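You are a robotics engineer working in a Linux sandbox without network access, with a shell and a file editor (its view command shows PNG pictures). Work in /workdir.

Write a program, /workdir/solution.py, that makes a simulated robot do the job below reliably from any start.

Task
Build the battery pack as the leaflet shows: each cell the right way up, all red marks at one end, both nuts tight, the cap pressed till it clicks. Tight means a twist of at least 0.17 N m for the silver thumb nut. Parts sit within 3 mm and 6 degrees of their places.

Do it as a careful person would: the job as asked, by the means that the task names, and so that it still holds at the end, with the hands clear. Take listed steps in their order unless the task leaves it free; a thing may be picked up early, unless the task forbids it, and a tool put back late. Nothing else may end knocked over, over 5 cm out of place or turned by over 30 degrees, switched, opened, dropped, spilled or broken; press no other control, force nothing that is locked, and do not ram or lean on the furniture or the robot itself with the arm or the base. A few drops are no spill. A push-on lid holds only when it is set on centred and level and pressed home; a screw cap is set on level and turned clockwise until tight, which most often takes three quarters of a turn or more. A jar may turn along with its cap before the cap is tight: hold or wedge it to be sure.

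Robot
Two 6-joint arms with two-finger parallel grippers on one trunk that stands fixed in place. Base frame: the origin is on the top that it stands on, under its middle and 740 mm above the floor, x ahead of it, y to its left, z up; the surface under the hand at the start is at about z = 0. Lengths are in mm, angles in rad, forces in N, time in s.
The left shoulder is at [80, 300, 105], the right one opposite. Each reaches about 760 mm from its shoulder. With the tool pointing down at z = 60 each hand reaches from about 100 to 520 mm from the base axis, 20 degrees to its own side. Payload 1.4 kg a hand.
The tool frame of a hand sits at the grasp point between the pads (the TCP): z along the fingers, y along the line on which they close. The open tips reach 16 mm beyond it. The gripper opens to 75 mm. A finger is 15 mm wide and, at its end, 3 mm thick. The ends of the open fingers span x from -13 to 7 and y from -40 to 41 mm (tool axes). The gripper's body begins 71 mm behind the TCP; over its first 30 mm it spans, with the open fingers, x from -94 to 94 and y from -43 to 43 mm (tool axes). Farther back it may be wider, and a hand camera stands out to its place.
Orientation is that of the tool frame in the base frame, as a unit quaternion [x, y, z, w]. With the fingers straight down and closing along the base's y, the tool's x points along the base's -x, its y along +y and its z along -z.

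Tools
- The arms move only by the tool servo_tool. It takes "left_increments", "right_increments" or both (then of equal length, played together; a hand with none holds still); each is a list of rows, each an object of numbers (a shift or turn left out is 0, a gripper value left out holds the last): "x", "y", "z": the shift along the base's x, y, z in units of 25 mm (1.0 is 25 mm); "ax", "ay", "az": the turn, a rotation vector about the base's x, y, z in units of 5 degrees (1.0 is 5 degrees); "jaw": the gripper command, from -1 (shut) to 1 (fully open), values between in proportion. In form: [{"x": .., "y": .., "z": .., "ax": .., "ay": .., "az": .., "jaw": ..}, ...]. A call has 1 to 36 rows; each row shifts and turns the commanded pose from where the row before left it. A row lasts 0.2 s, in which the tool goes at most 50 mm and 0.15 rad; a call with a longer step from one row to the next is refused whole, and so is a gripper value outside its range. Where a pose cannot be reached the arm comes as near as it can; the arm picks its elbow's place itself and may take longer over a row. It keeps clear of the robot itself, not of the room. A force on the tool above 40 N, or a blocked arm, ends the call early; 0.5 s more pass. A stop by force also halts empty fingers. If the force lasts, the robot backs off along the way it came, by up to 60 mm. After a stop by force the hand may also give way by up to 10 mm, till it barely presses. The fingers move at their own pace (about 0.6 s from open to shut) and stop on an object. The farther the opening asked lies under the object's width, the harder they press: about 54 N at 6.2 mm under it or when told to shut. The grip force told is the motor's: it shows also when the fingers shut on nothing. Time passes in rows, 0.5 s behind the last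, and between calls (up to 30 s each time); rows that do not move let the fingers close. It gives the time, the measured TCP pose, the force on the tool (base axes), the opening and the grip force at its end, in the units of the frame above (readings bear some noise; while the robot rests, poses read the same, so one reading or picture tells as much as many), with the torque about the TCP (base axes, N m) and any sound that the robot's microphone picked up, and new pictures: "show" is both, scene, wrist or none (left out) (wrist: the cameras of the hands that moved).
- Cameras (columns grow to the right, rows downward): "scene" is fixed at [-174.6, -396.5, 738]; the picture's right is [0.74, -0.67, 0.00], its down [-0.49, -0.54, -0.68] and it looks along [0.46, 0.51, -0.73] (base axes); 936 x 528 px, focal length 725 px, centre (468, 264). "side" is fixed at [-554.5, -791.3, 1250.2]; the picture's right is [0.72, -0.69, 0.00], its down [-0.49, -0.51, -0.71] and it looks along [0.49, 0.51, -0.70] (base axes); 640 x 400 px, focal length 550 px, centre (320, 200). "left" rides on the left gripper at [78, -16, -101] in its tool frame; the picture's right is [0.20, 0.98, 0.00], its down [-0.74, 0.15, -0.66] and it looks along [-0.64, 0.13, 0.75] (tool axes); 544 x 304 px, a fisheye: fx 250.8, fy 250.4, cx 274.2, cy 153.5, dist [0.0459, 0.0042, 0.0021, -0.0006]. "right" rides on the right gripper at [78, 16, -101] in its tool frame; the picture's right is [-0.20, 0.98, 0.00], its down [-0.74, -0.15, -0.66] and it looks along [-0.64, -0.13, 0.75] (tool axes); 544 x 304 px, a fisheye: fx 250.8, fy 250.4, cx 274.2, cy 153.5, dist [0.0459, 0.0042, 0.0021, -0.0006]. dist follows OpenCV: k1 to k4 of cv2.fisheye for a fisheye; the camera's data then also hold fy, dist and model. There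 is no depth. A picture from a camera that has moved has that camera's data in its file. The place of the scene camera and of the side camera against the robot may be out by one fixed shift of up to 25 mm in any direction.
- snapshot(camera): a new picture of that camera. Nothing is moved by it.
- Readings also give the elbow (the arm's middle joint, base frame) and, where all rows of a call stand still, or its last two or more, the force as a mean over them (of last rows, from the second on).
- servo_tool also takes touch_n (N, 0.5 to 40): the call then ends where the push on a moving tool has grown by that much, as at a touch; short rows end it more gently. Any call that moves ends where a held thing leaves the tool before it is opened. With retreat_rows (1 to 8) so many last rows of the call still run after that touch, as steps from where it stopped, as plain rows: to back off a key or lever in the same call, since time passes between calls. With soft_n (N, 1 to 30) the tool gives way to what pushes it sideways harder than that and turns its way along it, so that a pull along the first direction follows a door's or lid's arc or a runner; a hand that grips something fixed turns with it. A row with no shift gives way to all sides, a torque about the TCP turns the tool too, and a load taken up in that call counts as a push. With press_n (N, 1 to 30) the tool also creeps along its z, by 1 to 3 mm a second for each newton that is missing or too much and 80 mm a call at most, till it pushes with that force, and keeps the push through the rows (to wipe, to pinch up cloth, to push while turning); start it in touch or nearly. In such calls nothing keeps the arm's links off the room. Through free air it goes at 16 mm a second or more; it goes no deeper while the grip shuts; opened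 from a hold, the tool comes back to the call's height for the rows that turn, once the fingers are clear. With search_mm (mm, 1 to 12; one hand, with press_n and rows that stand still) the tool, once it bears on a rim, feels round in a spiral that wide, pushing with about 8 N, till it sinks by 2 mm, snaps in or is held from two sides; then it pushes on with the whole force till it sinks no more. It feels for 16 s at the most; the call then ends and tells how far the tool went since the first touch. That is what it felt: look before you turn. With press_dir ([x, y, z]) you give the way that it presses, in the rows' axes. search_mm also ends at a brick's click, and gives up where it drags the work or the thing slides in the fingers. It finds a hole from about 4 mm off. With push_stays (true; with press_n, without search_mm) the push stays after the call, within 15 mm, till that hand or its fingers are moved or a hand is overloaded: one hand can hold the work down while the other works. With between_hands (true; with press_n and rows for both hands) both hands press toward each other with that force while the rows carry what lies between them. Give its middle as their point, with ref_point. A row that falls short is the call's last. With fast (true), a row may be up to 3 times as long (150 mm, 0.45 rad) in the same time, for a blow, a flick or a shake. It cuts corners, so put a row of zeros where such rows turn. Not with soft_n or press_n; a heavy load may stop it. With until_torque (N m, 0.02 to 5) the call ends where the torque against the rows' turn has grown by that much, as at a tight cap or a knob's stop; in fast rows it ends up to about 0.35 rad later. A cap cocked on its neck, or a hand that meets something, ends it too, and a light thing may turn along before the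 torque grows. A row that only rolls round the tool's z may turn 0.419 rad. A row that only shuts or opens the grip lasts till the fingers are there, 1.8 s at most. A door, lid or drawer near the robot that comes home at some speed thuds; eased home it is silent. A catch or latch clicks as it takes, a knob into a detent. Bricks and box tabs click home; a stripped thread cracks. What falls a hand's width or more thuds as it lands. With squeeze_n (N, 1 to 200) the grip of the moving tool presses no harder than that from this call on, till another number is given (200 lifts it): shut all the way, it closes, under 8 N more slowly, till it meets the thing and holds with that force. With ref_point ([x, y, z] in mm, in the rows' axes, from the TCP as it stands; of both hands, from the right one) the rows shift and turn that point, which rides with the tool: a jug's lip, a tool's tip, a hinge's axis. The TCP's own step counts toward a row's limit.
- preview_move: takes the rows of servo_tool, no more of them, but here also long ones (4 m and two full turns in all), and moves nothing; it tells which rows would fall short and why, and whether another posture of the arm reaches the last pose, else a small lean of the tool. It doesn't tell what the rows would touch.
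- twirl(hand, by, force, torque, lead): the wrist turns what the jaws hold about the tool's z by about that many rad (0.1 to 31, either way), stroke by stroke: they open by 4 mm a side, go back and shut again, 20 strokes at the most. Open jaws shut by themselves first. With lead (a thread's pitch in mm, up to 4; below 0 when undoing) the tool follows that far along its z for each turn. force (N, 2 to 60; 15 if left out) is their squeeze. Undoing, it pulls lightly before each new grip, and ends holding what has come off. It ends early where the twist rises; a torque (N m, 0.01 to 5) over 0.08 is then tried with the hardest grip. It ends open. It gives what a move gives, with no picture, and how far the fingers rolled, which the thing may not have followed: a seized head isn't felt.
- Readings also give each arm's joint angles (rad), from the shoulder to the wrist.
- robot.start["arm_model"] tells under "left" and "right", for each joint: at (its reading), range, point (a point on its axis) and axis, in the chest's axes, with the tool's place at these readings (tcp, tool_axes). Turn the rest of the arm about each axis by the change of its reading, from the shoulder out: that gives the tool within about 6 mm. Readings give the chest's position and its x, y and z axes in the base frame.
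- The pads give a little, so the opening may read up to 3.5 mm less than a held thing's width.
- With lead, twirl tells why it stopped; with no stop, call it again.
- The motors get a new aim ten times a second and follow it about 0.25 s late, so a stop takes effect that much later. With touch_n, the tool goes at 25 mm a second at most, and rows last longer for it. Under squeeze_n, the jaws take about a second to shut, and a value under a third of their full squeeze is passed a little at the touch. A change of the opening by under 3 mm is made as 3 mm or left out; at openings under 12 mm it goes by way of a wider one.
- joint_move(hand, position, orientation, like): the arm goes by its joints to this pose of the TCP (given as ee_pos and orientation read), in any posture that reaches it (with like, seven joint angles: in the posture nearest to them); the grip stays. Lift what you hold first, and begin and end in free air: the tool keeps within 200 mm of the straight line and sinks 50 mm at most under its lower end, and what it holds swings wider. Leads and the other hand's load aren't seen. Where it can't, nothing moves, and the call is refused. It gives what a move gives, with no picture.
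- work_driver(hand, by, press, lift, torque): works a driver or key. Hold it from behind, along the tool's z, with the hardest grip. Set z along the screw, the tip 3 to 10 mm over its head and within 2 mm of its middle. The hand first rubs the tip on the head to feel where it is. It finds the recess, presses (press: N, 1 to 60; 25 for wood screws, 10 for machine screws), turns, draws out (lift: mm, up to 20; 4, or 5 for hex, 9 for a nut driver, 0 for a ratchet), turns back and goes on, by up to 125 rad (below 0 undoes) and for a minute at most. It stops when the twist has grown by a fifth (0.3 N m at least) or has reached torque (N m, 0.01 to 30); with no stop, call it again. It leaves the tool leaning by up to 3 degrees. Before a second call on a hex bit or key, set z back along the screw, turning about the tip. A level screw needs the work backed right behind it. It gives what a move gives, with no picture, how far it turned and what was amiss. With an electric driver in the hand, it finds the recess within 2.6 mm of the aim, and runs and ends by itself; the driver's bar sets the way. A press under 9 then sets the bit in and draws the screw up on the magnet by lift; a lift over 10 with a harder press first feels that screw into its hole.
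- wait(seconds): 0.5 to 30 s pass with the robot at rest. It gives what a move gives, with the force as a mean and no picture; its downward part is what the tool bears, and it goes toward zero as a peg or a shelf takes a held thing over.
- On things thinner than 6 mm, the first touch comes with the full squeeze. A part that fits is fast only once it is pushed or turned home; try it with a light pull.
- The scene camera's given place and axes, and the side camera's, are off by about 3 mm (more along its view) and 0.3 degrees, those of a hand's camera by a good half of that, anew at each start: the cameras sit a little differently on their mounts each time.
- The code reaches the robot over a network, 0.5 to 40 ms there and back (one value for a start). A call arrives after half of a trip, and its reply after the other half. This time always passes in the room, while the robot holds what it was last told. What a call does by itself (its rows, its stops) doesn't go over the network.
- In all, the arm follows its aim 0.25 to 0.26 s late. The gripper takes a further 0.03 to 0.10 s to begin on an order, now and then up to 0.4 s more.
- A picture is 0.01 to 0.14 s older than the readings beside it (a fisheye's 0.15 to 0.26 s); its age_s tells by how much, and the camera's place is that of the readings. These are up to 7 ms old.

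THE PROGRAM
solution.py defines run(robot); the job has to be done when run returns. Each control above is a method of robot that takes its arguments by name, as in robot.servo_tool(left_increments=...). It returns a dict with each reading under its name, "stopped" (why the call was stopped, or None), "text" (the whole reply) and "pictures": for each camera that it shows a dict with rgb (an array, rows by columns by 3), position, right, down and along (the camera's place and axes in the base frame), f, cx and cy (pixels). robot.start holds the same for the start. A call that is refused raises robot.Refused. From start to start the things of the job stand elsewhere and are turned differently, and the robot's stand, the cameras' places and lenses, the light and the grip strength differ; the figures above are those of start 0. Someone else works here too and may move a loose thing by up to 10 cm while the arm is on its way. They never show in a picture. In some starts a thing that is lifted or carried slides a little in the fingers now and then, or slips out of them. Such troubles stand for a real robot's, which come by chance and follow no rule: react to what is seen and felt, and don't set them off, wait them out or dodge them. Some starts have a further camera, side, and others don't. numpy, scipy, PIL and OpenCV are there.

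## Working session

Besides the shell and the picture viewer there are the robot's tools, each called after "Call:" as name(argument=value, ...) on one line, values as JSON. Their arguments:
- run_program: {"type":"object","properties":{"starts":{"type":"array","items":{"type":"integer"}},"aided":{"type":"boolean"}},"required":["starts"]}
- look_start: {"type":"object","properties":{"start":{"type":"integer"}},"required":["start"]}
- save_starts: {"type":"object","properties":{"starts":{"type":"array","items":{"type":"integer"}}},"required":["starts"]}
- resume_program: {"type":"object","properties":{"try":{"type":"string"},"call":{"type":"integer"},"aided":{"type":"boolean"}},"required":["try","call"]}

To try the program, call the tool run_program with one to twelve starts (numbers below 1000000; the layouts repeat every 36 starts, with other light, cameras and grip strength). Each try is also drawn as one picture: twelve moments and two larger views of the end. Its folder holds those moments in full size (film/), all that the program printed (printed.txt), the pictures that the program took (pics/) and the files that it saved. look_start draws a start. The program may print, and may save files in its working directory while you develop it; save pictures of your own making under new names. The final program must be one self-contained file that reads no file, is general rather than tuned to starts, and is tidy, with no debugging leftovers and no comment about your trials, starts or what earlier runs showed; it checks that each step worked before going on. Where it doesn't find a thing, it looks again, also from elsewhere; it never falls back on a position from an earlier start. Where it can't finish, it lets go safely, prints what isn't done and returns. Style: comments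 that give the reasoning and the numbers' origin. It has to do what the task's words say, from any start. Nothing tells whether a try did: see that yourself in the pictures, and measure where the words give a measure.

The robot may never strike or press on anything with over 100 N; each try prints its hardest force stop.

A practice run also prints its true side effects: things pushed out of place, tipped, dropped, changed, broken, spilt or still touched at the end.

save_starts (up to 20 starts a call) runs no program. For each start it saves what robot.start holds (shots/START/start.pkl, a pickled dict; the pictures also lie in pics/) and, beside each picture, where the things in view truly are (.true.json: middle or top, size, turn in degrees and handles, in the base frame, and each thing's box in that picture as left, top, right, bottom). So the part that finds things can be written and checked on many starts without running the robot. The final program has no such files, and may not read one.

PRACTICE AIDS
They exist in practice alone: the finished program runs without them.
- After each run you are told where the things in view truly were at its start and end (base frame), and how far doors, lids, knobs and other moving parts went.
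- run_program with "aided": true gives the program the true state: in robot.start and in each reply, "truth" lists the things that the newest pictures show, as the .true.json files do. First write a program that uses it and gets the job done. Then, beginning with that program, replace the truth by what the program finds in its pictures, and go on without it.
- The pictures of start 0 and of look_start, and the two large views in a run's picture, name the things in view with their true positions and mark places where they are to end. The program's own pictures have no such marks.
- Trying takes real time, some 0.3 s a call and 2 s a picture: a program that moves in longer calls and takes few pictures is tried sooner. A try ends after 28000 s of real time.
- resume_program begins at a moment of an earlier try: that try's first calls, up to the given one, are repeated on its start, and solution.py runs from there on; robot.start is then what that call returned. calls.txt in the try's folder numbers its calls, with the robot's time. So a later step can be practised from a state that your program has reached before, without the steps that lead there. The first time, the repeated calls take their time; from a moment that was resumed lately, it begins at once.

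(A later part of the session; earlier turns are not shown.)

```bash
cd /workdir && cat src/80_plan.py src/87_table.py src/88_fasten.py
```

```text
# ---------------------------------------------------------------- planning

class Grip:
    """A way to hold a part: the tool's pose in the part's axes and the width between the pads."""

    def __init__(self, tool, width, spare, cost):
        self.tool, self.width, self.cost = tool, width, cost
        self.open = min(width + 2 * spare, FULL_OPEN)


PITCHES = (0, 8, 16, 24, 32, 42, -12, -24)      # degrees; above 0 the fingers lean away from the camera
ROUND = range(0, 360, 15)
ACROSS, ALONG = (0, 180), (90, 270)


def grips(z, width, headings, offsets=(0,), pitches=PITCHES, spare=7, base=np.eye(4), cost=0.0):
    """Grips from above whose fingertips, 15 mm wide, end at height z."""
    return [Grip(base @ shift(x, 0, z + 7 * abs(np.sin(p * DEG))) @ turn(z=h * DEG) @ turn(y=-p * DEG) @ DOWN
                 @ shift(x=1.5, z=-TIP), width, spare, cost + (p / 30) ** 2 + (x / 40) ** 2)
            for x in offsets for h in headings for p in pitches]


SLAB_OFFSETS = (0, 14, -14, 28, -28, 42, -42)
GRIPS = {
    "case": grips(19, 58, ACROSS, (0, 14, -14, 28, -28), spare=9),
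    "panel": grips(30, 2, ACROSS, (0, 14, -14, 26, -26), spare=9),
    "cell": grips(CELL_HALF - 14, 18, ROUND),
    "frame": grips(-1, 58, ACROSS, SLAB_OFFSETS, spare=9),
    "board": grips(-2, 58, ACROSS, SLAB_OFFSETS, spare=9),
    "cover": grips(1, 58, ACROSS, SLAB_OFFSETS, spare=9),
    "red plate": grips(4, 33.4, ACROSS) + grips(4, 15, ALONG),
    "black plate": grips(4, 33.4, ACROSS) + grips(4, 15, ALONG),
    "blue plate": grips(4, 33.4, ACROSS) + grips(4, 39, ALONG),
    "nut": grips(3, 23.5, ROUND, spare=6),
    "cap": grips(4, 13, ACROSS) + grips(4, 21.4, ALONG, cost=0.5),
}
# The pack is held by one end, the hand leaning far out, clear of the hand that turns the other end's nut.
HOLDS = {end: [grip for z in (10, 16) for grip in grips(z, 58, (90 + 90 * end,), (60 * end,), (42,), 9)]
         + grips(16, 58, (90 - 90 * end,), (60 * end,), (-44,), 9) for end in (1, -1)}
FLIP = turn(x=np.pi)
# Cells are held at the red end (1) or the other (-1). A lying one is taken beyond the cradle's rails.
END_GRIPS = {1: GRIPS["cell"], -1: grips(CELL_HALF - 14, 18, ROUND, base=FLIP)}
SIDE_GRIPS = {end: grips(-3.5, 18, ACROSS, (30 * end,), base=inv(LYING)) for end in (1, -1)}


def likenesses(kind):
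    """The turns about its z after which a part is the same."""
    return [turn(z=a * DEG) for a in {"cell": ROUND, "nut": ROUND, "case": (0,), "board": (0,), "cover": (0,)}
            .get(kind, ACROSS)]


class Place:
    """Where a part belongs in the case. Heights are those of its underside, over the table."""

    def __init__(self, kind, x, y, seat, entry, above, flipped=False, release=None):
        self.kind, self.x, self.y, self.flipped = kind, x, y, flipped
        self.seat, self.entry, self.above = seat, entry, above
        self.release = seat if release is None else release

    def pose(self, z):
        M = shift(self.x, self.y, z + (CELL_HALF if self.kind == "cell" else 0))
        return M @ FLIP if self.flipped else M


def leaflet():
    """The leaflet's steps 2 to 10, in order. Rows of cells count from the case's red end."""
    return ([Place("panel", 0, y, 12, CASE_TOP, 66) for y in (SLOT_Y, -SLOT_Y)]
            + [Place("cell", x, y, 4.5, CASE_TOP, 74, flipped=x in (-12, 36), release=21) for x, y in CELL_HOLES]
            + [Place("frame", 0, 0, 63, STUD_TOP, 110)]
            + [Place(kind, x, 0, 69.3, 73, 90) for kind, x in (("red plate", -36), ("blue plate", 0), ("black plate", 36))]
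            + [Place("board", 0, 0, 81.2, STUD_TOP, 110), Place("cover", 0, 0, 84.5, STUD_TOP, 110)]
            + [Place("nut", x, 0, 93, STUD_TOP, 110, release=99) for x in STUDS]
            + [Place("cap", PLUG_X, 0, 93, 102, 110)])


def strain(poses, hand):
    """A cost for tool poses near the joints' stops; infinite beyond them."""
    room = joint_room(ik(poses, hand))
    return np.where(room > 0.05, 2 * ramp(room, 0.25, 0.05) ** 2, np.inf)


def site_cost(poses):
    """A hand can roll all round while pointing down only 140 to 370 mm from its base. So the pack is best
    built between the arms, with one end toward each."""
    centre, axis = poses[..., :2, 3], poses[..., :2, 0] * np.sign(poses[..., 1:2, 0])
    cost = 6 * ramp(np.abs(poses[..., 0, 0]), 0.3, 0.9)
    for hand in HANDS:
        to = centre - arm_base(hand)[:2]
        stud = np.linalg.norm(to + SIDE[hand] * STUDS[1] * axis, axis=-1)
        cost += 6 * (ramp(stud, 335, 400) + ramp(stud, 210, 140) + 2 * ramp(np.linalg.norm(to, axis=-1), 385, 520))
    return cost


class Planner:
    """Rates poses of a hand that handles a thing. The other arm is parked, or `beside` it as it takes it."""

    def __init__(self, arms, hand, thing, beside=None):
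        self.hand, self.thing, self.known = hand, thing, {}
        self.whim = min(arms.failures, 3)       # after a failure, chance helps to choose another grip
        family = arms.belief.family(thing)
        self.skin = np.concatenate([carry(np.eye(4) if t is thing else t.pose, t.shape.skin) for t in family])
        self.room = Room(arms, hand, family, parked(OTHER[hand]))
        self.taking = self.room if beside is None else Room(arms, hand, family, beside)
        self.mount, self.blockers = arms.belief.mount(hand), arms.belief.bodies(but=family)

    def blindness(self, poses, source):
        """A cost for other parts that would hide the thing from the hand's camera."""
        points = carry(source, self.skin[::len(self.skin) // 30 + 1]) + 2 * EZ
        return 8 * ramp(np.mean([hidden((M @ self.mount)[:3, 3], points, self.blockers) for M in poses]), 0.3, 0.8)

    def crowding(self, poses, width, taking=True):
        """A cost for too little room round the hand; infinite where it would hit something."""
        key = (np.round(poses, 1).tobytes(), width)
            room, postures = self.taking if taking else self.room, ik(poses, self.hand)
            hard = min(room.clearance(q, width) for q in postures)
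            soft = room.clearance(postures[0], width, wood=True) if taking and hard > -0.5 else 9
            self.known[key] = 3 * ramp(hard, 7, 0) ** 2 + 2 * ramp(soft, 3, -3) if hard > -0.5 else np.inf

    def fits(self, grip):
        """Whether the part itself leaves room for the hand's body."""
        return gap([(grip.tool @ M, s) for M, s in hand_solids(self.hand, grip.width)[len(FINGERS):]], self.skin) > 4

    def put_down(self, grip, ways, bound=np.inf, prices=0):
        """The cheapest of some ways, each a stack of the part's poses from its place up: cost, number."""
        poses = ways @ grip.tool
        costs, best = strain(poses, self.hand).max(1) + prices, (bound, None)
        for i in np.argsort(costs):
            if costs[i] >= best[0]:
                break
            best = min(best, (costs[i] + self.crowding(poses[i], grip.width + 6, False), i), key=lambda b: b[0])
        return best

    def serves(self, choices, ways):
        """The least cost of putting a cell in, however it came into the hand."""
        return min(grip.cost + self.put_down(grip, ways)[0] for grip in choices[:len(PITCHES)])

    def carry(self, choices, source, ways=None, bound=np.inf, up=EZ, prices=0):
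        """The cheapest grip with which the part can be taken and put down: cost, grip."""
        tools = source @ np.array([grip.tool for grip in choices])
        picks = np.stack([backed(tools, by, up) for by in (0, 15, LIFT)], 1)
        first = strain(picks, self.hand).max(1) + [grip.cost for grip in choices]
        first += RNG.uniform(0, self.whim, len(first))
        least = first.copy()
        for i in np.nonzero(np.isfinite(first))[0] if ways is not None else ():
            least[i] += (strain(ways @ choices[i].tool, self.hand).max(1) + prices).min()
        best = bound, None
        for i in np.argsort(least):
            if least[i] >= best[0]:
                break
            if self.fits(choices[i]):
                cost = first[i] + self.blindness(picks[i, 1:], source)
                cost += self.crowding(picks[i], choices[i].open) if cost < best[0] else 0
                if ways is not None and cost < best[0]:
                    more, way = self.put_down(choices[i], ways, best[0] - cost, prices)
                    cost += np.inf if way is None else more
                best = min(best, (cost, choices[i]), key=lambda b: b[0])
        return best


LIFT = 42       # clear of racks and stands, and far enough off to see a part whole
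# ------------------------------------------------------ moving things about

class Mover(Handler):
    """Sets things down elsewhere on the table."""

    def spots(self, thing, xs, ys, headings):
        """Poses on the bare table that leave room round a thing, and a price for having little."""
        free = (self.bare & IN_REACH).astype(np.uint8)
        for other in self.belief.things:
            if other not in self.belief.family(thing):
                fill(free, carry(self.belief.where(other), other.shape.corners), 0)
        room = cv2.distanceTransform(free, cv2.DIST_L2, 5) * CELL
        poses = np.array([shift(x, y) @ turn(z=a * DEG) for x, y, a in grid(xs, ys, headings)])
        low, high = thing.shape.corners.min(0), thing.shape.corners.max(0)
        plan = grid(np.linspace(low[0], high[0], 11), np.linspace(low[1], high[1], 5), (0,), (1,))
        cells = ((poses @ plan.T)[:, :2].transpose(0, 2, 1) - MAP_XY[0, 0]) / CELL
        margins = sample(room, cells[..., ::-1]).min(1)
        return poses[margins > 9], 3 * ramp(margins[margins > 9], 45, 9) ** 2

    def relocate(self, thing, poses, prices, bound=np.inf):
        """Carries a thing to the best of some poses on the table, if that costs less than a bound."""
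        cheapest = np.argsort(prices)[:150]
        ways, prices = shift(z=1) @ poses[cheapest, None] @ np.array([shift(z=z) for z in (0, 15, LIFT)]), prices[cheapest]
        best = (bound,)
        for hand in HANDS if len(ways) else ():
            planner = Planner(self, hand, thing)
            cost, grip = planner.carry(GRIPS[thing.kind], self.belief.where(thing), ways, best[0], prices=prices)
            best = (cost, hand, planner, grip) if grip else best
        if best[0] == bound:
            return False
        _, hand, planner, grip = best
        note('relocate', thing.kind, hand, round(best[0], 2), 'pitch', round(np.arccos(-grip.tool[2, 2]) / DEG), grip.tool[:3, 3].round())
        self.park(OTHER[hand])
        self.take(hand, thing, grip)
        self.set_down(hand, poses[cheapest[planner.put_down(grip, ways, prices=prices)[1]]])
        return True

    def set_down(self, hand, M):
        belief, thing = self.belief, self.held(hand)
        note('set down', M[:3, 3], round(heading(M) / DEG))
        self.travel(hand, shift(z=LIFT) @ M @ inv(thing.pose))
        self.see(hand, thing)
        self.glide(hand, shift(z=12) @ M @ inv(thing.pose), 50)
        self.glide(hand, shift(z=-1.5) @ M @ inv(thing.pose), 20)
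        note('height', belief.where(thing)[2, 3].round(1))
        self.jaws(hand, self.width(hand) + 12)
        belief.hand_to(thing, None, spread(2.5, 2.5, 3, 3, 3, 2))
        belief.rest(thing, 0, 0.2, 0.1)
        self.withdraw(hand, LIFT)
        self.see(hand, thing)

    def site_case(self):
        """Moves the case to a place that suits the arms better, if there is one free."""
        now = site_cost(self.belief.where(self.case))
        if now > 1:
            poses, prices = self.spots(self.case, range(130, 400, 12), range(-96, 97, 12), range(0, 360, 15))
            self.relocate(self.case, poses, prices + site_cost(poses), now + 1)
# ------------------------------------------------------------- nuts and cap

PITCH = 1.0         # mm a turn, as the 6 mm studs have it
TWIST = 0.3         # N m; the task's 0.17 and a margin for the friction in the wrist's reading
NUT_GRIP = GRIPS["nut"][0]


class Fastener(Mover):
    """Turns the nuts and presses the cap on."""

    def hold(self, hand, end):
        """Holds the pack by one end, lest it turn along with a nut."""
        _, grip = Planner(self, hand, self.case).carry(HOLDS[end], self.belief.where(self.case))
        if grip is None:
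            raise Stuck("the pack cannot be held where it stands")
        self.close_in(hand, self.case, grip)
        self.jaws(hand, 0)
        note('hold', self.width(hand))
        self.belief.shake(self.case, spread(1.5, 1.5, 0.5, 1, 1, 1.5))

    def let_go(self, hand):
        self.jaws(hand, self.width(hand) + 16)
        self.belief.shake(self.case, spread(1.5, 1.5, 0.5, 1, 1, 1.5))
        self.belief.rest(self.case, 0, 0.2, 0.1)
        self.withdraw(hand, LIFT)
        self.park(hand)

    def turners(self, place):
        """The hand that turns a nut, which is the one nearer to it, and the one that holds the pack."""
        stud = carry(self.belief.where(self.case), (place.x, 0, 0))
        return sorted(HANDS, key=lambda hand: np.linalg.norm(stud - arm_base(hand)))

    def screw(self, hand, nut, turns):
        """Turns a nut that is on its stud clockwise, stroke by stroke. True once it is tight."""
        belief = self.belief

        def tool(angle, lift=0):
            # A nut's own heading is of no account, and it is never quite as low as it may seem.
            x, y, z = belief.where(nut)[:3, 3]
            return shift(x, y, z + lift) @ turn(z=angle) @ NUT_GRIP.tool

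        def sweep(start, end, step, lift=0, **options):
            angles = np.linspace(start, end, int(abs(end - start) / step) + 2)[1:]
            return self.play({hand: [fk(self.as_read(hand, tool(a, lift)), hand) for a in angles]}, **options)

        def angle_now():
            return low + (heading(belief.where(hand) @ inv(NUT_GRIP.tool)) - low + 1) % (2 * np.pi) - 1

        angles, room = np.arange(0, 360, 4) * DEG, Room(self, hand, belief.family(self.case))
        postures = ik(np.array([tool(a) for a in angles]), hand)
        free = [joint_room(q) > 0.1 and room.clearance(q, NUT_GRIP.open) > 8 for q in postures]
        spans = [(free[i:] + free[:i] + [False]).index(False) for i in range(len(free))]
        low = angles[np.argmax(spans)]
        high = low + (max(spans) - 1) * 4 * DEG
        note('span', round(low / DEG), round(high / DEG))
        if high - low < 45 * DEG:
            raise Stuck("the hand has no room to turn the nut")
        self.travel(hand, tool(high, 25), NUT_GRIP.open)
        self.see(hand, self.case, nut)
        self.glide(hand, tool(high), 40)
        left, tight = turns * 2 * np.pi, False
        while True:
            self.settle(hand, tool(high), 1, 4, 0)
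            if abs(self.jaws(hand, 0) - NUT_GRIP.width) > 3:
                raise Lost("the nut is not on its stud")
            # A stop comes 0.25 s late, so the last turn and a half go slowly.
            near = nut.pose[2, 3] < nut.place.seat + 1.5 * PITCH
            end = max(low, high - left)
            while not tight and angle_now() > end + 4 * DEG:
                before = angle_now()
                stop = sweep(before, end, 0.04 if near else 0.13, -2, until_torque=TWIST)
                note('stroke', round((before - angle_now()) / DEG), stop, self.reply[hand + '_moment'], nut.pose[2, 3].round(1))
                # A stop may come from friction. A tight nut stops the hand twice in one place.
                tight = bool(stop) and before - angle_now() < 12 * DEG and before < high - 2 * DEG
            done = high - angle_now()
            left -= done
            nut.pose[2, 3] = max(nut.pose[2, 3] - PITCH * done / (2 * np.pi), nut.place.seat)
            self.jaws(hand, NUT_GRIP.open)
            keep(self, 'stroke')
            if tight or left < 20 * DEG:
                break
            sweep(angle_now(), high, 0.13)
        self.withdraw(hand, LIFT)
        self.see(hand, self.case, nut)
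        note('nut', nut.pose[:3, 3].round(1), tight)
        return tight
```

```bash
cd /workdir && cat src/85_handle.py; cat dev/harness.py; cat dev/x5.py
```

```text
# ---------------------------------------------------------------- handling

class Handler(Scene):
    """Takes parts and sets them into the case."""

    def ways(self, place, case=None):
        """The ways in, as poses of the part: where it is let go, where it enters, and above."""
        case = self.belief.where(self.case) if case is None else case
        heights = (place.release, (place.release + place.above) / 2, place.above)
        return np.array([[case @ place.pose(z) @ S for z in heights] for S in likenesses(place.kind)])

    def park(self, hand):
        if np.abs(self.belief.joints[hand] - parked(hand)).max() > 0.1:
            self.travel(hand, parked(hand))

    def withdraw(self, hand, by, up=EZ):
        """Draws the hand back in the plane of its fingers, as far as the joints allow."""
        goals = [backed(self.belief.where(hand), part * by, up) for part in (1, 0.8, 0.6, 0.4, 0.2)]
        self.glide(hand, next((M for M in goals if joint_room(ik(M, hand)) > 0), goals[-1]), 60)

    def close_in(self, hand, thing, grip, up=EZ):
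        """Brings the open fingers round a thing, looking at it on the way."""
        def goal(by):
            return backed(self.belief.where(thing) @ grip.tool, by, up)

        self.travel(hand, goal(LIFT), grip.open)
        if not self.see(hand, thing)[0]:
            self.refuted.append((thing.kind, self.belief.where(thing)[:2, 3]))
            raise Lost(f"the {thing.kind} is not where it was")
        M = self.belief.where(thing)
        if thing.parent is None and thing.kind not in ("cell", "panel") and abs(M[2, 3]) < 2.5 and tilt(M) < 5 * DEG:
            self.belief.rest(thing, 0, 0.3, 0.3)
        self.glide(hand, goal(20))
        self.see(hand, thing)
        self.glide(hand, goal(3), 40)
        self.settle(hand, goal(0))
        note('grip miss', np.round(log(inv(goal(0)) @ self.belief.where(hand))[:3], 1))

    def take(self, hand, thing, grip, up=EZ):
        belief, giver = self.belief, thing.parent
        self.close_in(hand, thing, grip, up)
        self.shut(hand, thing, grip)
        if giver:
            self.jaws(giver, 40)
            self.withdraw(giver, LIFT, -belief.where(giver)[:3, 2])
        else:
            self.withdraw(hand, LIFT)
        self.see(hand, thing)

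    def hand_over(self, giver, end, ways):
        """Holds a cell out between the arms, and the other hand takes it by its free end."""
        belief, cell, taker = self.belief, self.held(giver), OTHER[giver]
        choices, free = END_GRIPS[end], end * EZ
        shows = np.tile(np.eye(4), (6000, 1, 1))
        shows[:, :3, :3] = Rotation.random(len(shows), random_state=RNG).as_matrix()
        shows[:, :3, 3] = RNG.uniform((230, -120, 190), (400, 120, 300), (len(shows), 3))
        costs = np.maximum(*(strain(shows @ inv(cell.pose) @ shift(z=-by), giver) for by in (0, LIFT)))
        costs -= SIDE[taker] * (shows[:, 1, :3] @ free)
        tools, room = np.array([grip.tool for grip in choices]), Room(self, giver)
        for i in np.nonzero(costs < -0.3)[0]:
            both = np.maximum(strain(shows[i] @ tools, taker), strain(shows[i] @ shift(*LIFT * free) @ tools, taker))
            costs[i] += np.sort(both)[len(both) // 5] - 10
        best = (np.inf,)
        for i in np.argsort(costs)[:8]:
            q, up = ik(shows[i] @ inv(cell.pose), giver), shows[i, :3, :3] @ free
            if costs[i] < np.inf and room.clearance(q, 40, self.load(giver)) > 12:
                cost, grip = Planner(self, taker, cell, q).carry(choices, shows[i], ways, best[0], up)
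                best = (cost, q, grip, up) if grip else best
        if best[0] == np.inf:
            raise Stuck("the hands cannot meet")
        _, q, grip, up = best
        note('show', fk(q, giver)[:3, 3].round(), up.round(1), round(best[0], 2))
        self.travel(giver, q)
        self.see(giver, cell)
        self.take(taker, cell, grip, up)
        self.park(giver)

    def plan(self, place, things):
        """The best of some parts for a place: cost, hand, part and grip."""
        ways, need, best, serves = self.ways(place), -1 if place.flipped else 1, (np.inf, None, None, None), {}
        for thing, hand in itertools.product(things, HANDS):
            M, planner = self.belief.where(thing), Planner(self, hand, thing)
            plans = [(0, GRIPS[thing.kind], ways)]
            if thing.kind == "cell":
                lying, upper = abs(M[2, 2]) < 0.7, int(np.sign(M[2, 2]))
                serves = serves or {h: Planner(self, h, thing).serves(END_GRIPS[need], ways) for h in HANDS}
                plans = [(0, END_GRIPS[need], ways)] if upper == need and not lying else []
                # Each hand-over changes the hand and the end that is held. Standing cells are kept for
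                # the places that need none.
                for end, choices in (SIDE_GRIPS if lying else {upper: END_GRIPS[upper]}).items():
                    plans.append((4 * (lying != place.flipped)
                                  + (8 + serves[hand] if end == need else 4 + serves[OTHER[hand]]), choices, None))
            for extra, choices, onward in plans:
                cost, grip = planner.carry(choices, M, onward, best[0] - extra)
                best = (cost + extra, hand, thing, grip) if grip else best
        return best

    def shut(self, hand, thing, grip):
        belief = self.belief
        width = self.jaws(hand, 0)
        note('width', width, 'of', grip.width)
        if not grip.width - 4.5 < width < grip.width + 2.5:
            raise Stuck(f"the fingers missed the {thing.kind}")
        # The pads centre and align the part; along them it stays about where it was.
        pads = grip.tool @ shift(z=TIP - 4)
        belief.hand_to(thing, hand, spread_at(pads, 0.4, 3, 0.4, 6, 1.5, 6))
        off = log(inv(shift(z=TIP - 4)) @ thing.pose @ pads)
        J = np.zeros((6, len(belief.cov)))
        J[:, thing.slot] = adjoint(inv(pads))
        belief.learn(J[1::2], -off[1::2], (0.25, 1.2 * DEG, 1.2 * DEG))

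    def miss(self, thing, goal):
        """How far a part is from a pose in the case, in the case's axes."""
        now = inv(self.belief.where(self.case)) @ self.belief.where(thing)
        return np.r_[(now - goal)[:3, 3], rotvec(now @ inv(goal))]

    def lower(self, hand, place, z, slack=1.8):
        """Lowers the held part to a height, with a light push. False if it is caught above it."""
        def above():
            return self.miss(self.held(hand), place.pose(z))[2]

        self.play({hand: self.line(hand, shift(z=-above() - 2) @ self.aims[hand], 25)})
        note('lower', z, self.miss(self.held(hand), place.pose(z))[:3].round(1))
        return above() < slack

    def goes_in(self, hand, place):
        depths = {max(place.entry - 5, place.release), place.release}
        return all(self.lower(hand, place, z) for z in sorted(depths, reverse=True))

    def way_in(self, hand, place):
        """The number of the best way in for the part as it is held, or None."""
        thing = self.held(hand)
        return Planner(self, hand, thing).put_down(Grip(inv(thing.pose), self.width(hand), 0, 0), self.ways(place))[1]

    def approach(self, hand, place):
        """Brings the held part over its place, after a look at the pack. Returns the tool's pose as a
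        function of the part's height, and how the part is turned."""
        belief, thing, way = self.belief, self.held(hand), self.way_in(hand, place)
        if way is None:
            raise Stuck(f"the {thing.kind} cannot be brought to its place in this grip")
        turned = likenesses(place.kind)[way]

        def goal(z):
            return belief.where(self.case) @ place.pose(z) @ turned @ inv(thing.pose)

        # A frame, board or cover in the hand hides the pack, so that is looked at from beside it.
        sides = [shift(z=abs(y) / 7) @ goal(max(place.above, 110) if y else place.above) @ shift(y=y * SIDE[hand])
                 for y in (0, 65, -65)[place.kind in SLABS:]]
        for M in sides:
            if strain(M, hand) < np.inf and Room(self, hand).clearance(ik(M, hand), self.width(hand), self.load(hand)) > -1:
                self.travel(hand, M)
                if self.see(hand, self.case, thing)[0]:
                    break
        else:
            raise Lost("the case is not where it was")
        if np.linalg.norm((goal(place.above) - belief.where(hand))[:3, 3]) > 12:
            self.travel(hand, goal(place.above))
        return goal, turned

    def enter(self, hand, place, goal):
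        """The joints slip by about a millimetre at a time, more than some parts have room for. One that is
        caught on a rim is lifted and tried a little to one side, then another."""
        thing, hover = self.held(hand), place.entry + 4
        reach = 0 if place.kind in ("cell", "nut") else thing.shape.corners[:, :2].max()
        for ring in ((0, 1), (1.2, 5), (0, 1), (2.2, 9), (3.2, 12)):
            for k, (aside, *_) in enumerate(Shape.ring(0, 0, 0, *ring)):
                self.glide(hand, shift(*aside) @ goal(hover), 40)
                if k == 0:
                    self.settle(hand, shift(*aside) @ goal(hover), 1.2, 4, reach)
                    self.see(hand, self.case, thing)
                self.settle(hand, shift(*aside) @ goal(hover), 0.7, 4 if ring[0] else 10, reach)
                note('hover', self.miss(thing, place.pose(hover))[:3].round(1))
                if self.goes_in(hand, place):
                    return
        raise Stuck(f"the {thing.kind} does not go in")

    def release(self, hand, place, turned):
        """Lets go, and looks whether the part sits in its place. If not, it counts as loose again."""
        belief, thing = self.belief, self.held(hand)
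        seat = place.pose(place.release if place.kind == "nut" else place.seat) @ turned
        self.jaws(hand, self.width(hand) + 9)
        belief.reset(thing, self.case, seat, spread(1, 1, 2, 4, 4, 2))
        shown = False
        for by in (30, 25, 25):
            if not shown:
                self.withdraw(hand, by)
                shown = self.see(hand, self.case, thing)[1]
        miss = self.miss(thing, seat)
        note('seated', shown, miss[:3].round(1), (miss[3:] / DEG).round(1))
        if not shown or np.linalg.norm(miss[:2]) > 2.4 or miss[2] > 2 or np.linalg.norm(miss[3:5]) > 4.5 * DEG:
            belief.hand_to(thing, None, spread(1, 1, 1, 2, 2, 2))
            raise Stuck(f"the {thing.kind} does not sit in its place")
        belief.reset(thing, self.case, seat, spread(0.25, 0.25, 0.5, 0.3, 0.3, 0.2))
        thing.place = place

    def insert(self, hand, place):
        goal, turned = self.approach(hand, place)
        self.enter(hand, place, goal)
        self.release(hand, place, turned)
import pickle,os,sys,time,json,traceback
np.set_printoptions(precision=2,suppress=True,linewidth=170)
class Tap:
    """dev wrapper: counts calls, logs replies"""
    def __init__(s,robot,n=0): s._r=robot;s.start=robot.start;s.Refused=robot.Refused;s.n=n;s.f=open('trace.txt','w')
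    def __getattr__(s,name):
        def f(**k):
            r=getattr(s._r,name)(**k);s.n+=1
            extra=[l for l in r['text'].split('\n') if l.split(':')[0].split('_')[0] not in('t','left','right','chest position','chest axes') and 'joints allow' not in l and 'picture' not in l]
            hs=[h for h in HANDS if h+'_increments' in k or k.get('hand')==h]
            who='>'.join(fr.name for fr in traceback.extract_stack()[:-1] if fr.name not in('run','call','play','<module>') and 'solution' in fr.filename)
            s.f.write(f"{s.n} t{r.get('t')} {who} n{len(k.get(hs[0]+'_increments',[]))} { {a:b for a,b in k.items() if 'incr' not in a} or ''} "+' '.join(f"{h[0]}{np.round(r[h+'_ee_pos'],1).tolist()} F{np.round(r[h+'_contact_force']).astype(int).tolist()} w{r[h+'_gripper_width']}" for h in hs)+f" {r['stopped'] or ''} {' | '.join(extra)}\n");s.f.flush()
            return r
        return f
TAP=[None]
def note(*a):
    t=' '.join(str(x) for x in a);TAP[0].f.write('   # '+t+'\n');TAP[0].f.flush()
_observe=Belief.observe
def _obs(self,view,thing,*a,**k):
    self.aim(view);M0=self.where(thing);C0=view.camera;cov=self.cov.copy()
    J=self.jacobian(thing)-adjoint(inv(M0)@view.camera)@self.camera_jacobian(view.hand);prior=J@self.cov@J.T+FIT_FLOOR
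    bl=[(self.where(t),t.kind) for t in self.things if t is not thing]
    f=_observe(self,view,thing,*a,**k)
    if TAP[0] and 'survey' not in [fr.name for fr in traceback.extract_stack()]:
        d=log(inv(M0)@f.pose);os.makedirs('fits',exist_ok=True);n=TAP[0].n;i=len(os.listdir('fits'))
        note(f"fit{i} {view.hand[0]} {thing.kind} q{f.quality:.2f} n{f.count} {'ok' if f.good else 'BAD'} d{np.round(d[:3],1).tolist()} {np.round(d[3:]/DEG,1).tolist()} sd{np.round(np.sqrt(np.diag(prior))[:3],1).tolist()}")
        v={k:x for k,x in view.__dict__.items() if k not in('maps','robot','rgb')};v['camera']=C0;v['rgb']=cv2.imencode('.png',view.rgb)[1]
        pickle.dump(dict(v=v,kind=thing.kind,guess=M0,prior=prior,pose=f.pose,bl=bl,q=f.quality,n=n,held=thing.parent if thing.parent in HANDS else None,true={h:self.true_joints(h,view.joints[h]) for h in HANDS}),open(f'fits/{i:03d}.pkl','wb'))
    return f
Belief.observe=_obs
class _P(pickle.Pickler):
    def persistent_id(s,o):
        if isinstance(o,Tap): return 'robot'
class _U(pickle.Unpickler):
    def persistent_load(s,i): return TAP[0]
    def find_class(s,m,n): return globals()[n] if n in globals() and not m.startswith(('numpy','builtins','cv2')) else super().find_class(m,n)
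def keep(job,tag):
    import types
    m=sys.modules.setdefault(Belief.__module__,types.ModuleType(Belief.__module__))
    for k,v in list(globals().items()):
        if isinstance(v,type): setattr(m,k,v)
    st=dict(job.__dict__);st['reply']={k:v for k,v in st['reply'].items() if k!='pictures'};st['ground']=st['ground'].astype(np.float32)
    os.makedirs('keep',exist_ok=True);_P(open(f'keep/{TAP[0].n:04d}_{tag}.pkl','wb')).dump(st)
def begin(robot,cls):
    """fresh start, or the kept state named in /workdir/resume.txt if this is a resumed try"""
    if robot.start['t']<0.5: TAP[0]=Tap(robot);return cls(TAP[0]),False
    f=open('/workdir/resume.txt').read().strip();TAP[0]=Tap(robot,int(os.path.basename(f)[:4]))
    job=cls.__new__(cls);job.__dict__.update(_U(open(f,'rb')).load());return job,True
def extra(job): return [l for l in job.reply['text'].split('\n') if not l.startswith(('left','right','chest','t:')) and 'picture' not in l]
def run(robot):
    job,res=begin(robot,Fastener);b=job.belief;hand='right'
    nut=[t for t in job.seated() if t.kind=='nut' and t.pose[0,3]<0][0]
    def tool(a):
        x,y,z=b.where(nut)[:3,3];return shift(x,y,z)@turn(z=a)@NUT_GRIP.tool
    def now(): return heading(b.where(hand)@inv(NUT_GRIP.tool))
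    def sweep(a0,a1,step=.13,**k):
        return job.play({hand:[fk(job.as_read(hand,tool(x)),hand) for x in np.linspace(a0,a1,int(abs(a1-a0)/step)+2)[1:]]},**k)
    a=now();sweep(a,a+1.6);a+=1.6;job.settle(hand,tool(a),1,4,0);job.jaws(hand,0)
    def rep(tag):
        r=job.reply;e=extra(job);lag=(ik(job.aims[hand],hand)-b.joints[hand])[5]/DEG;job.look(hand)
        print(tag,round(now()/DEG,1),'lag',round(lag,1),r[hand+'_moment'],r[hand+'_gripper_width'],*e,[(t['centre'][2],t['yaw']) for t in job.reply['truth'] if 'nut' in t['name'] and t['centre'][1]<0 and t['centre'][2]>50 or 'case' in t['name']])
    rep('grip')
    for k in range(22):
        d=(2 if k<10 else 4)*DEG;sweep(a,a-d,.02);a-=d;rep(round(a/DEG))
```

```bash
cd /workdir && grep -n "def bring" -A32 src_bak1/85_handle.py; cat dev/x3.py dev/x4.py; cat dev/sub.py dev/tr.sh
```

```text
103:    def bring(self, place, hands=HANDS):
104-        """Takes a part for a place, in a grip that it can be put in with. Returns the hand that holds it."""
105-        ways, need, best = self.ways(place), -1 if place.flipped else 1, (np.inf,)
106-        serves = {}
107-        for thing, hand in itertools.product(self.loose(place.kind), hands):
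108-            M, planner = self.belief.where(thing), Planner(self, hand, thing)
109-            lying = thing.kind == "cell" and tilt(M) > 0.8
110-            plans = [] if lying or place.flipped else [(0, GRIPS[thing.kind], 0)]
111-            if thing.kind == "cell":
112-                serves = serves or {h: Planner(self, h, thing).serves(END_GRIPS[need], ways) for h in HANDS}
113-                # Each hand-over changes the hand and the end that is held. Standing cells are kept for
114-                # the places that need none.
115-                for end, choices in (SIDE_GRIPS if lying else {1: END_GRIPS[1]}).items():
116-                    passes = 2 if end == need else 1
117-                    plans.append((4 * passes + 4 * (lying != place.flipped)
118-                                  + serves[OTHER[hand] if passes == 1 else hand], choices, passes))
119-            for extra, choices, passes in plans:
120-                cost, grip = planner.carry(choices, M, None if passes else ways, best[0] - extra)
121-                if grip:
122-                    best = (cost + extra, hand, thing, grip, passes)
123-        if best[0] == np.inf:
124-            raise Stuck("no plan")
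125-        _, hand, thing, grip, passes = best
126-        note('plan', place.kind, hand, round(best[0], 2), passes, 'pitch', round(np.arccos(-grip.tool[2, 2]) / DEG), grip.tool[:3, 3].round())
127-        self.park(OTHER[hand])
128-        self.take(hand, thing, grip)
129-        for left in reversed(range(passes)):
130-            self.hand_over(hand, -need if left else need, None if left else ways)
131-            hand = OTHER[hand]
132-        return hand
133-
134-    def shut(self, hand, thing, grip):
135-        belief = self.belief
def run(robot):
    job,res=begin(robot,Handler)
    if not res: job.survey();keep(job,'survey')
    done=len(job.seated())
    for t in job.seated():
        if t.kind=='frame': job.belief.reset(t,job.case,shift(z=63)@turn(z=np.pi*round(heading(t.pose)/np.pi)),spread(.25,.25,.5,.3,.3,.2))
    for place in leaflet()[done:16]:
        t=time.time()
        try:
            hand=next((h for h in HANDS if job.held(h)),None) or job.bring(place)
            keep(job,'held');job.insert(hand,place);keep(job,'done')
        except Stuck as e: print(place.kind,e);break
        print(place.kind,round(time.time()-t))
def extra(job): return [l for l in job.reply['text'].split('\n') if not l.startswith(('left','right','chest','t:')) and 'picture' not in l]
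def run(robot):
    job,res=begin(robot,Fastener);b=job.belief;nuts=[t for t in job.seated() if t.kind=='nut']
    for place in leaflet()[17:18]:
        hand,holder=job.turners(place)
        job.bring(place,[hand]);nut=job.held(hand);nuts.append(nut);job.park(hand)
        job.hold(holder,-np.sign(place.x));keep(job,'holding')
        job.insert(hand,place);keep(job,'on')
        print(job.screw(hand,nut,5 if len(nuts)==1 else 9));job.park(hand);job.let_go(holder);keep(job,'done')
    place=nuts[0].place;hand,holder=job.turners(place)
    job.hold(holder,-np.sign(place.x));keep(job,'holding')
    print(job.screw(hand,nuts[0],4));job.park(hand);job.let_go(holder);keep(job,'done')
    place=leaflet()[18];hand=job.bring(place);cap=job.held(hand)
    goal,turned=job.approach(hand,place);job.enter(hand,place,goal,[100]);keep(job,'cap')
    for k in range(16):
        job.play({hand:job.line(hand,shift(z=-2.5)@job.aims[hand],10)})
        print(job.miss(cap,place.pose(93)).round(2),job.reply[hand+'_contact_force'],extra(job),[k for k in job.reply if not k.startswith(HANDS)])
        if 'click' in job.reply['text']: break
    job.glide(hand,b.where(hand),20)
    job.release(hand,place,turned)
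def sub(p,*pairs):
    p='/workdir/src/'+p if not p.startswith('/') else p
    s=open(p).read()
    for a,b in pairs:
        assert s.count(a)==1,(p,s.count(a),a)
        s=s.replace(a,b)
    open(p,'w').write(s)
def cut(p,a,b,new):
    p='/workdir/src/'+p;s=open(p).read();i=s.index(a);j=s.index(b,i) if b else len(s)
    open(p,'w').write(s[:i]+new+s[j:])
#!/bin/bash
# tr.sh RUN [from [to]] : comments and unusual calls of a trace
awk -v a=${2:-0} -v b=${3:-99999} '/^[0-9]/{n=$1} n>=a&&n<=b' /workdir/runs/$1/trace.txt | awk '/^[0-9]/{n=$1; if($0~/w[0-9.]+ +[a-zA-Z|]/ && $0!~/w[0-9.]+ r\[[^a-z]*F[^a-z]*w[0-9.]+ *$/)print; next}{sub(/^ +# /,"");print n" "$0}' | sed 's/, /,/g' | cut -c1-${W:-170}
```

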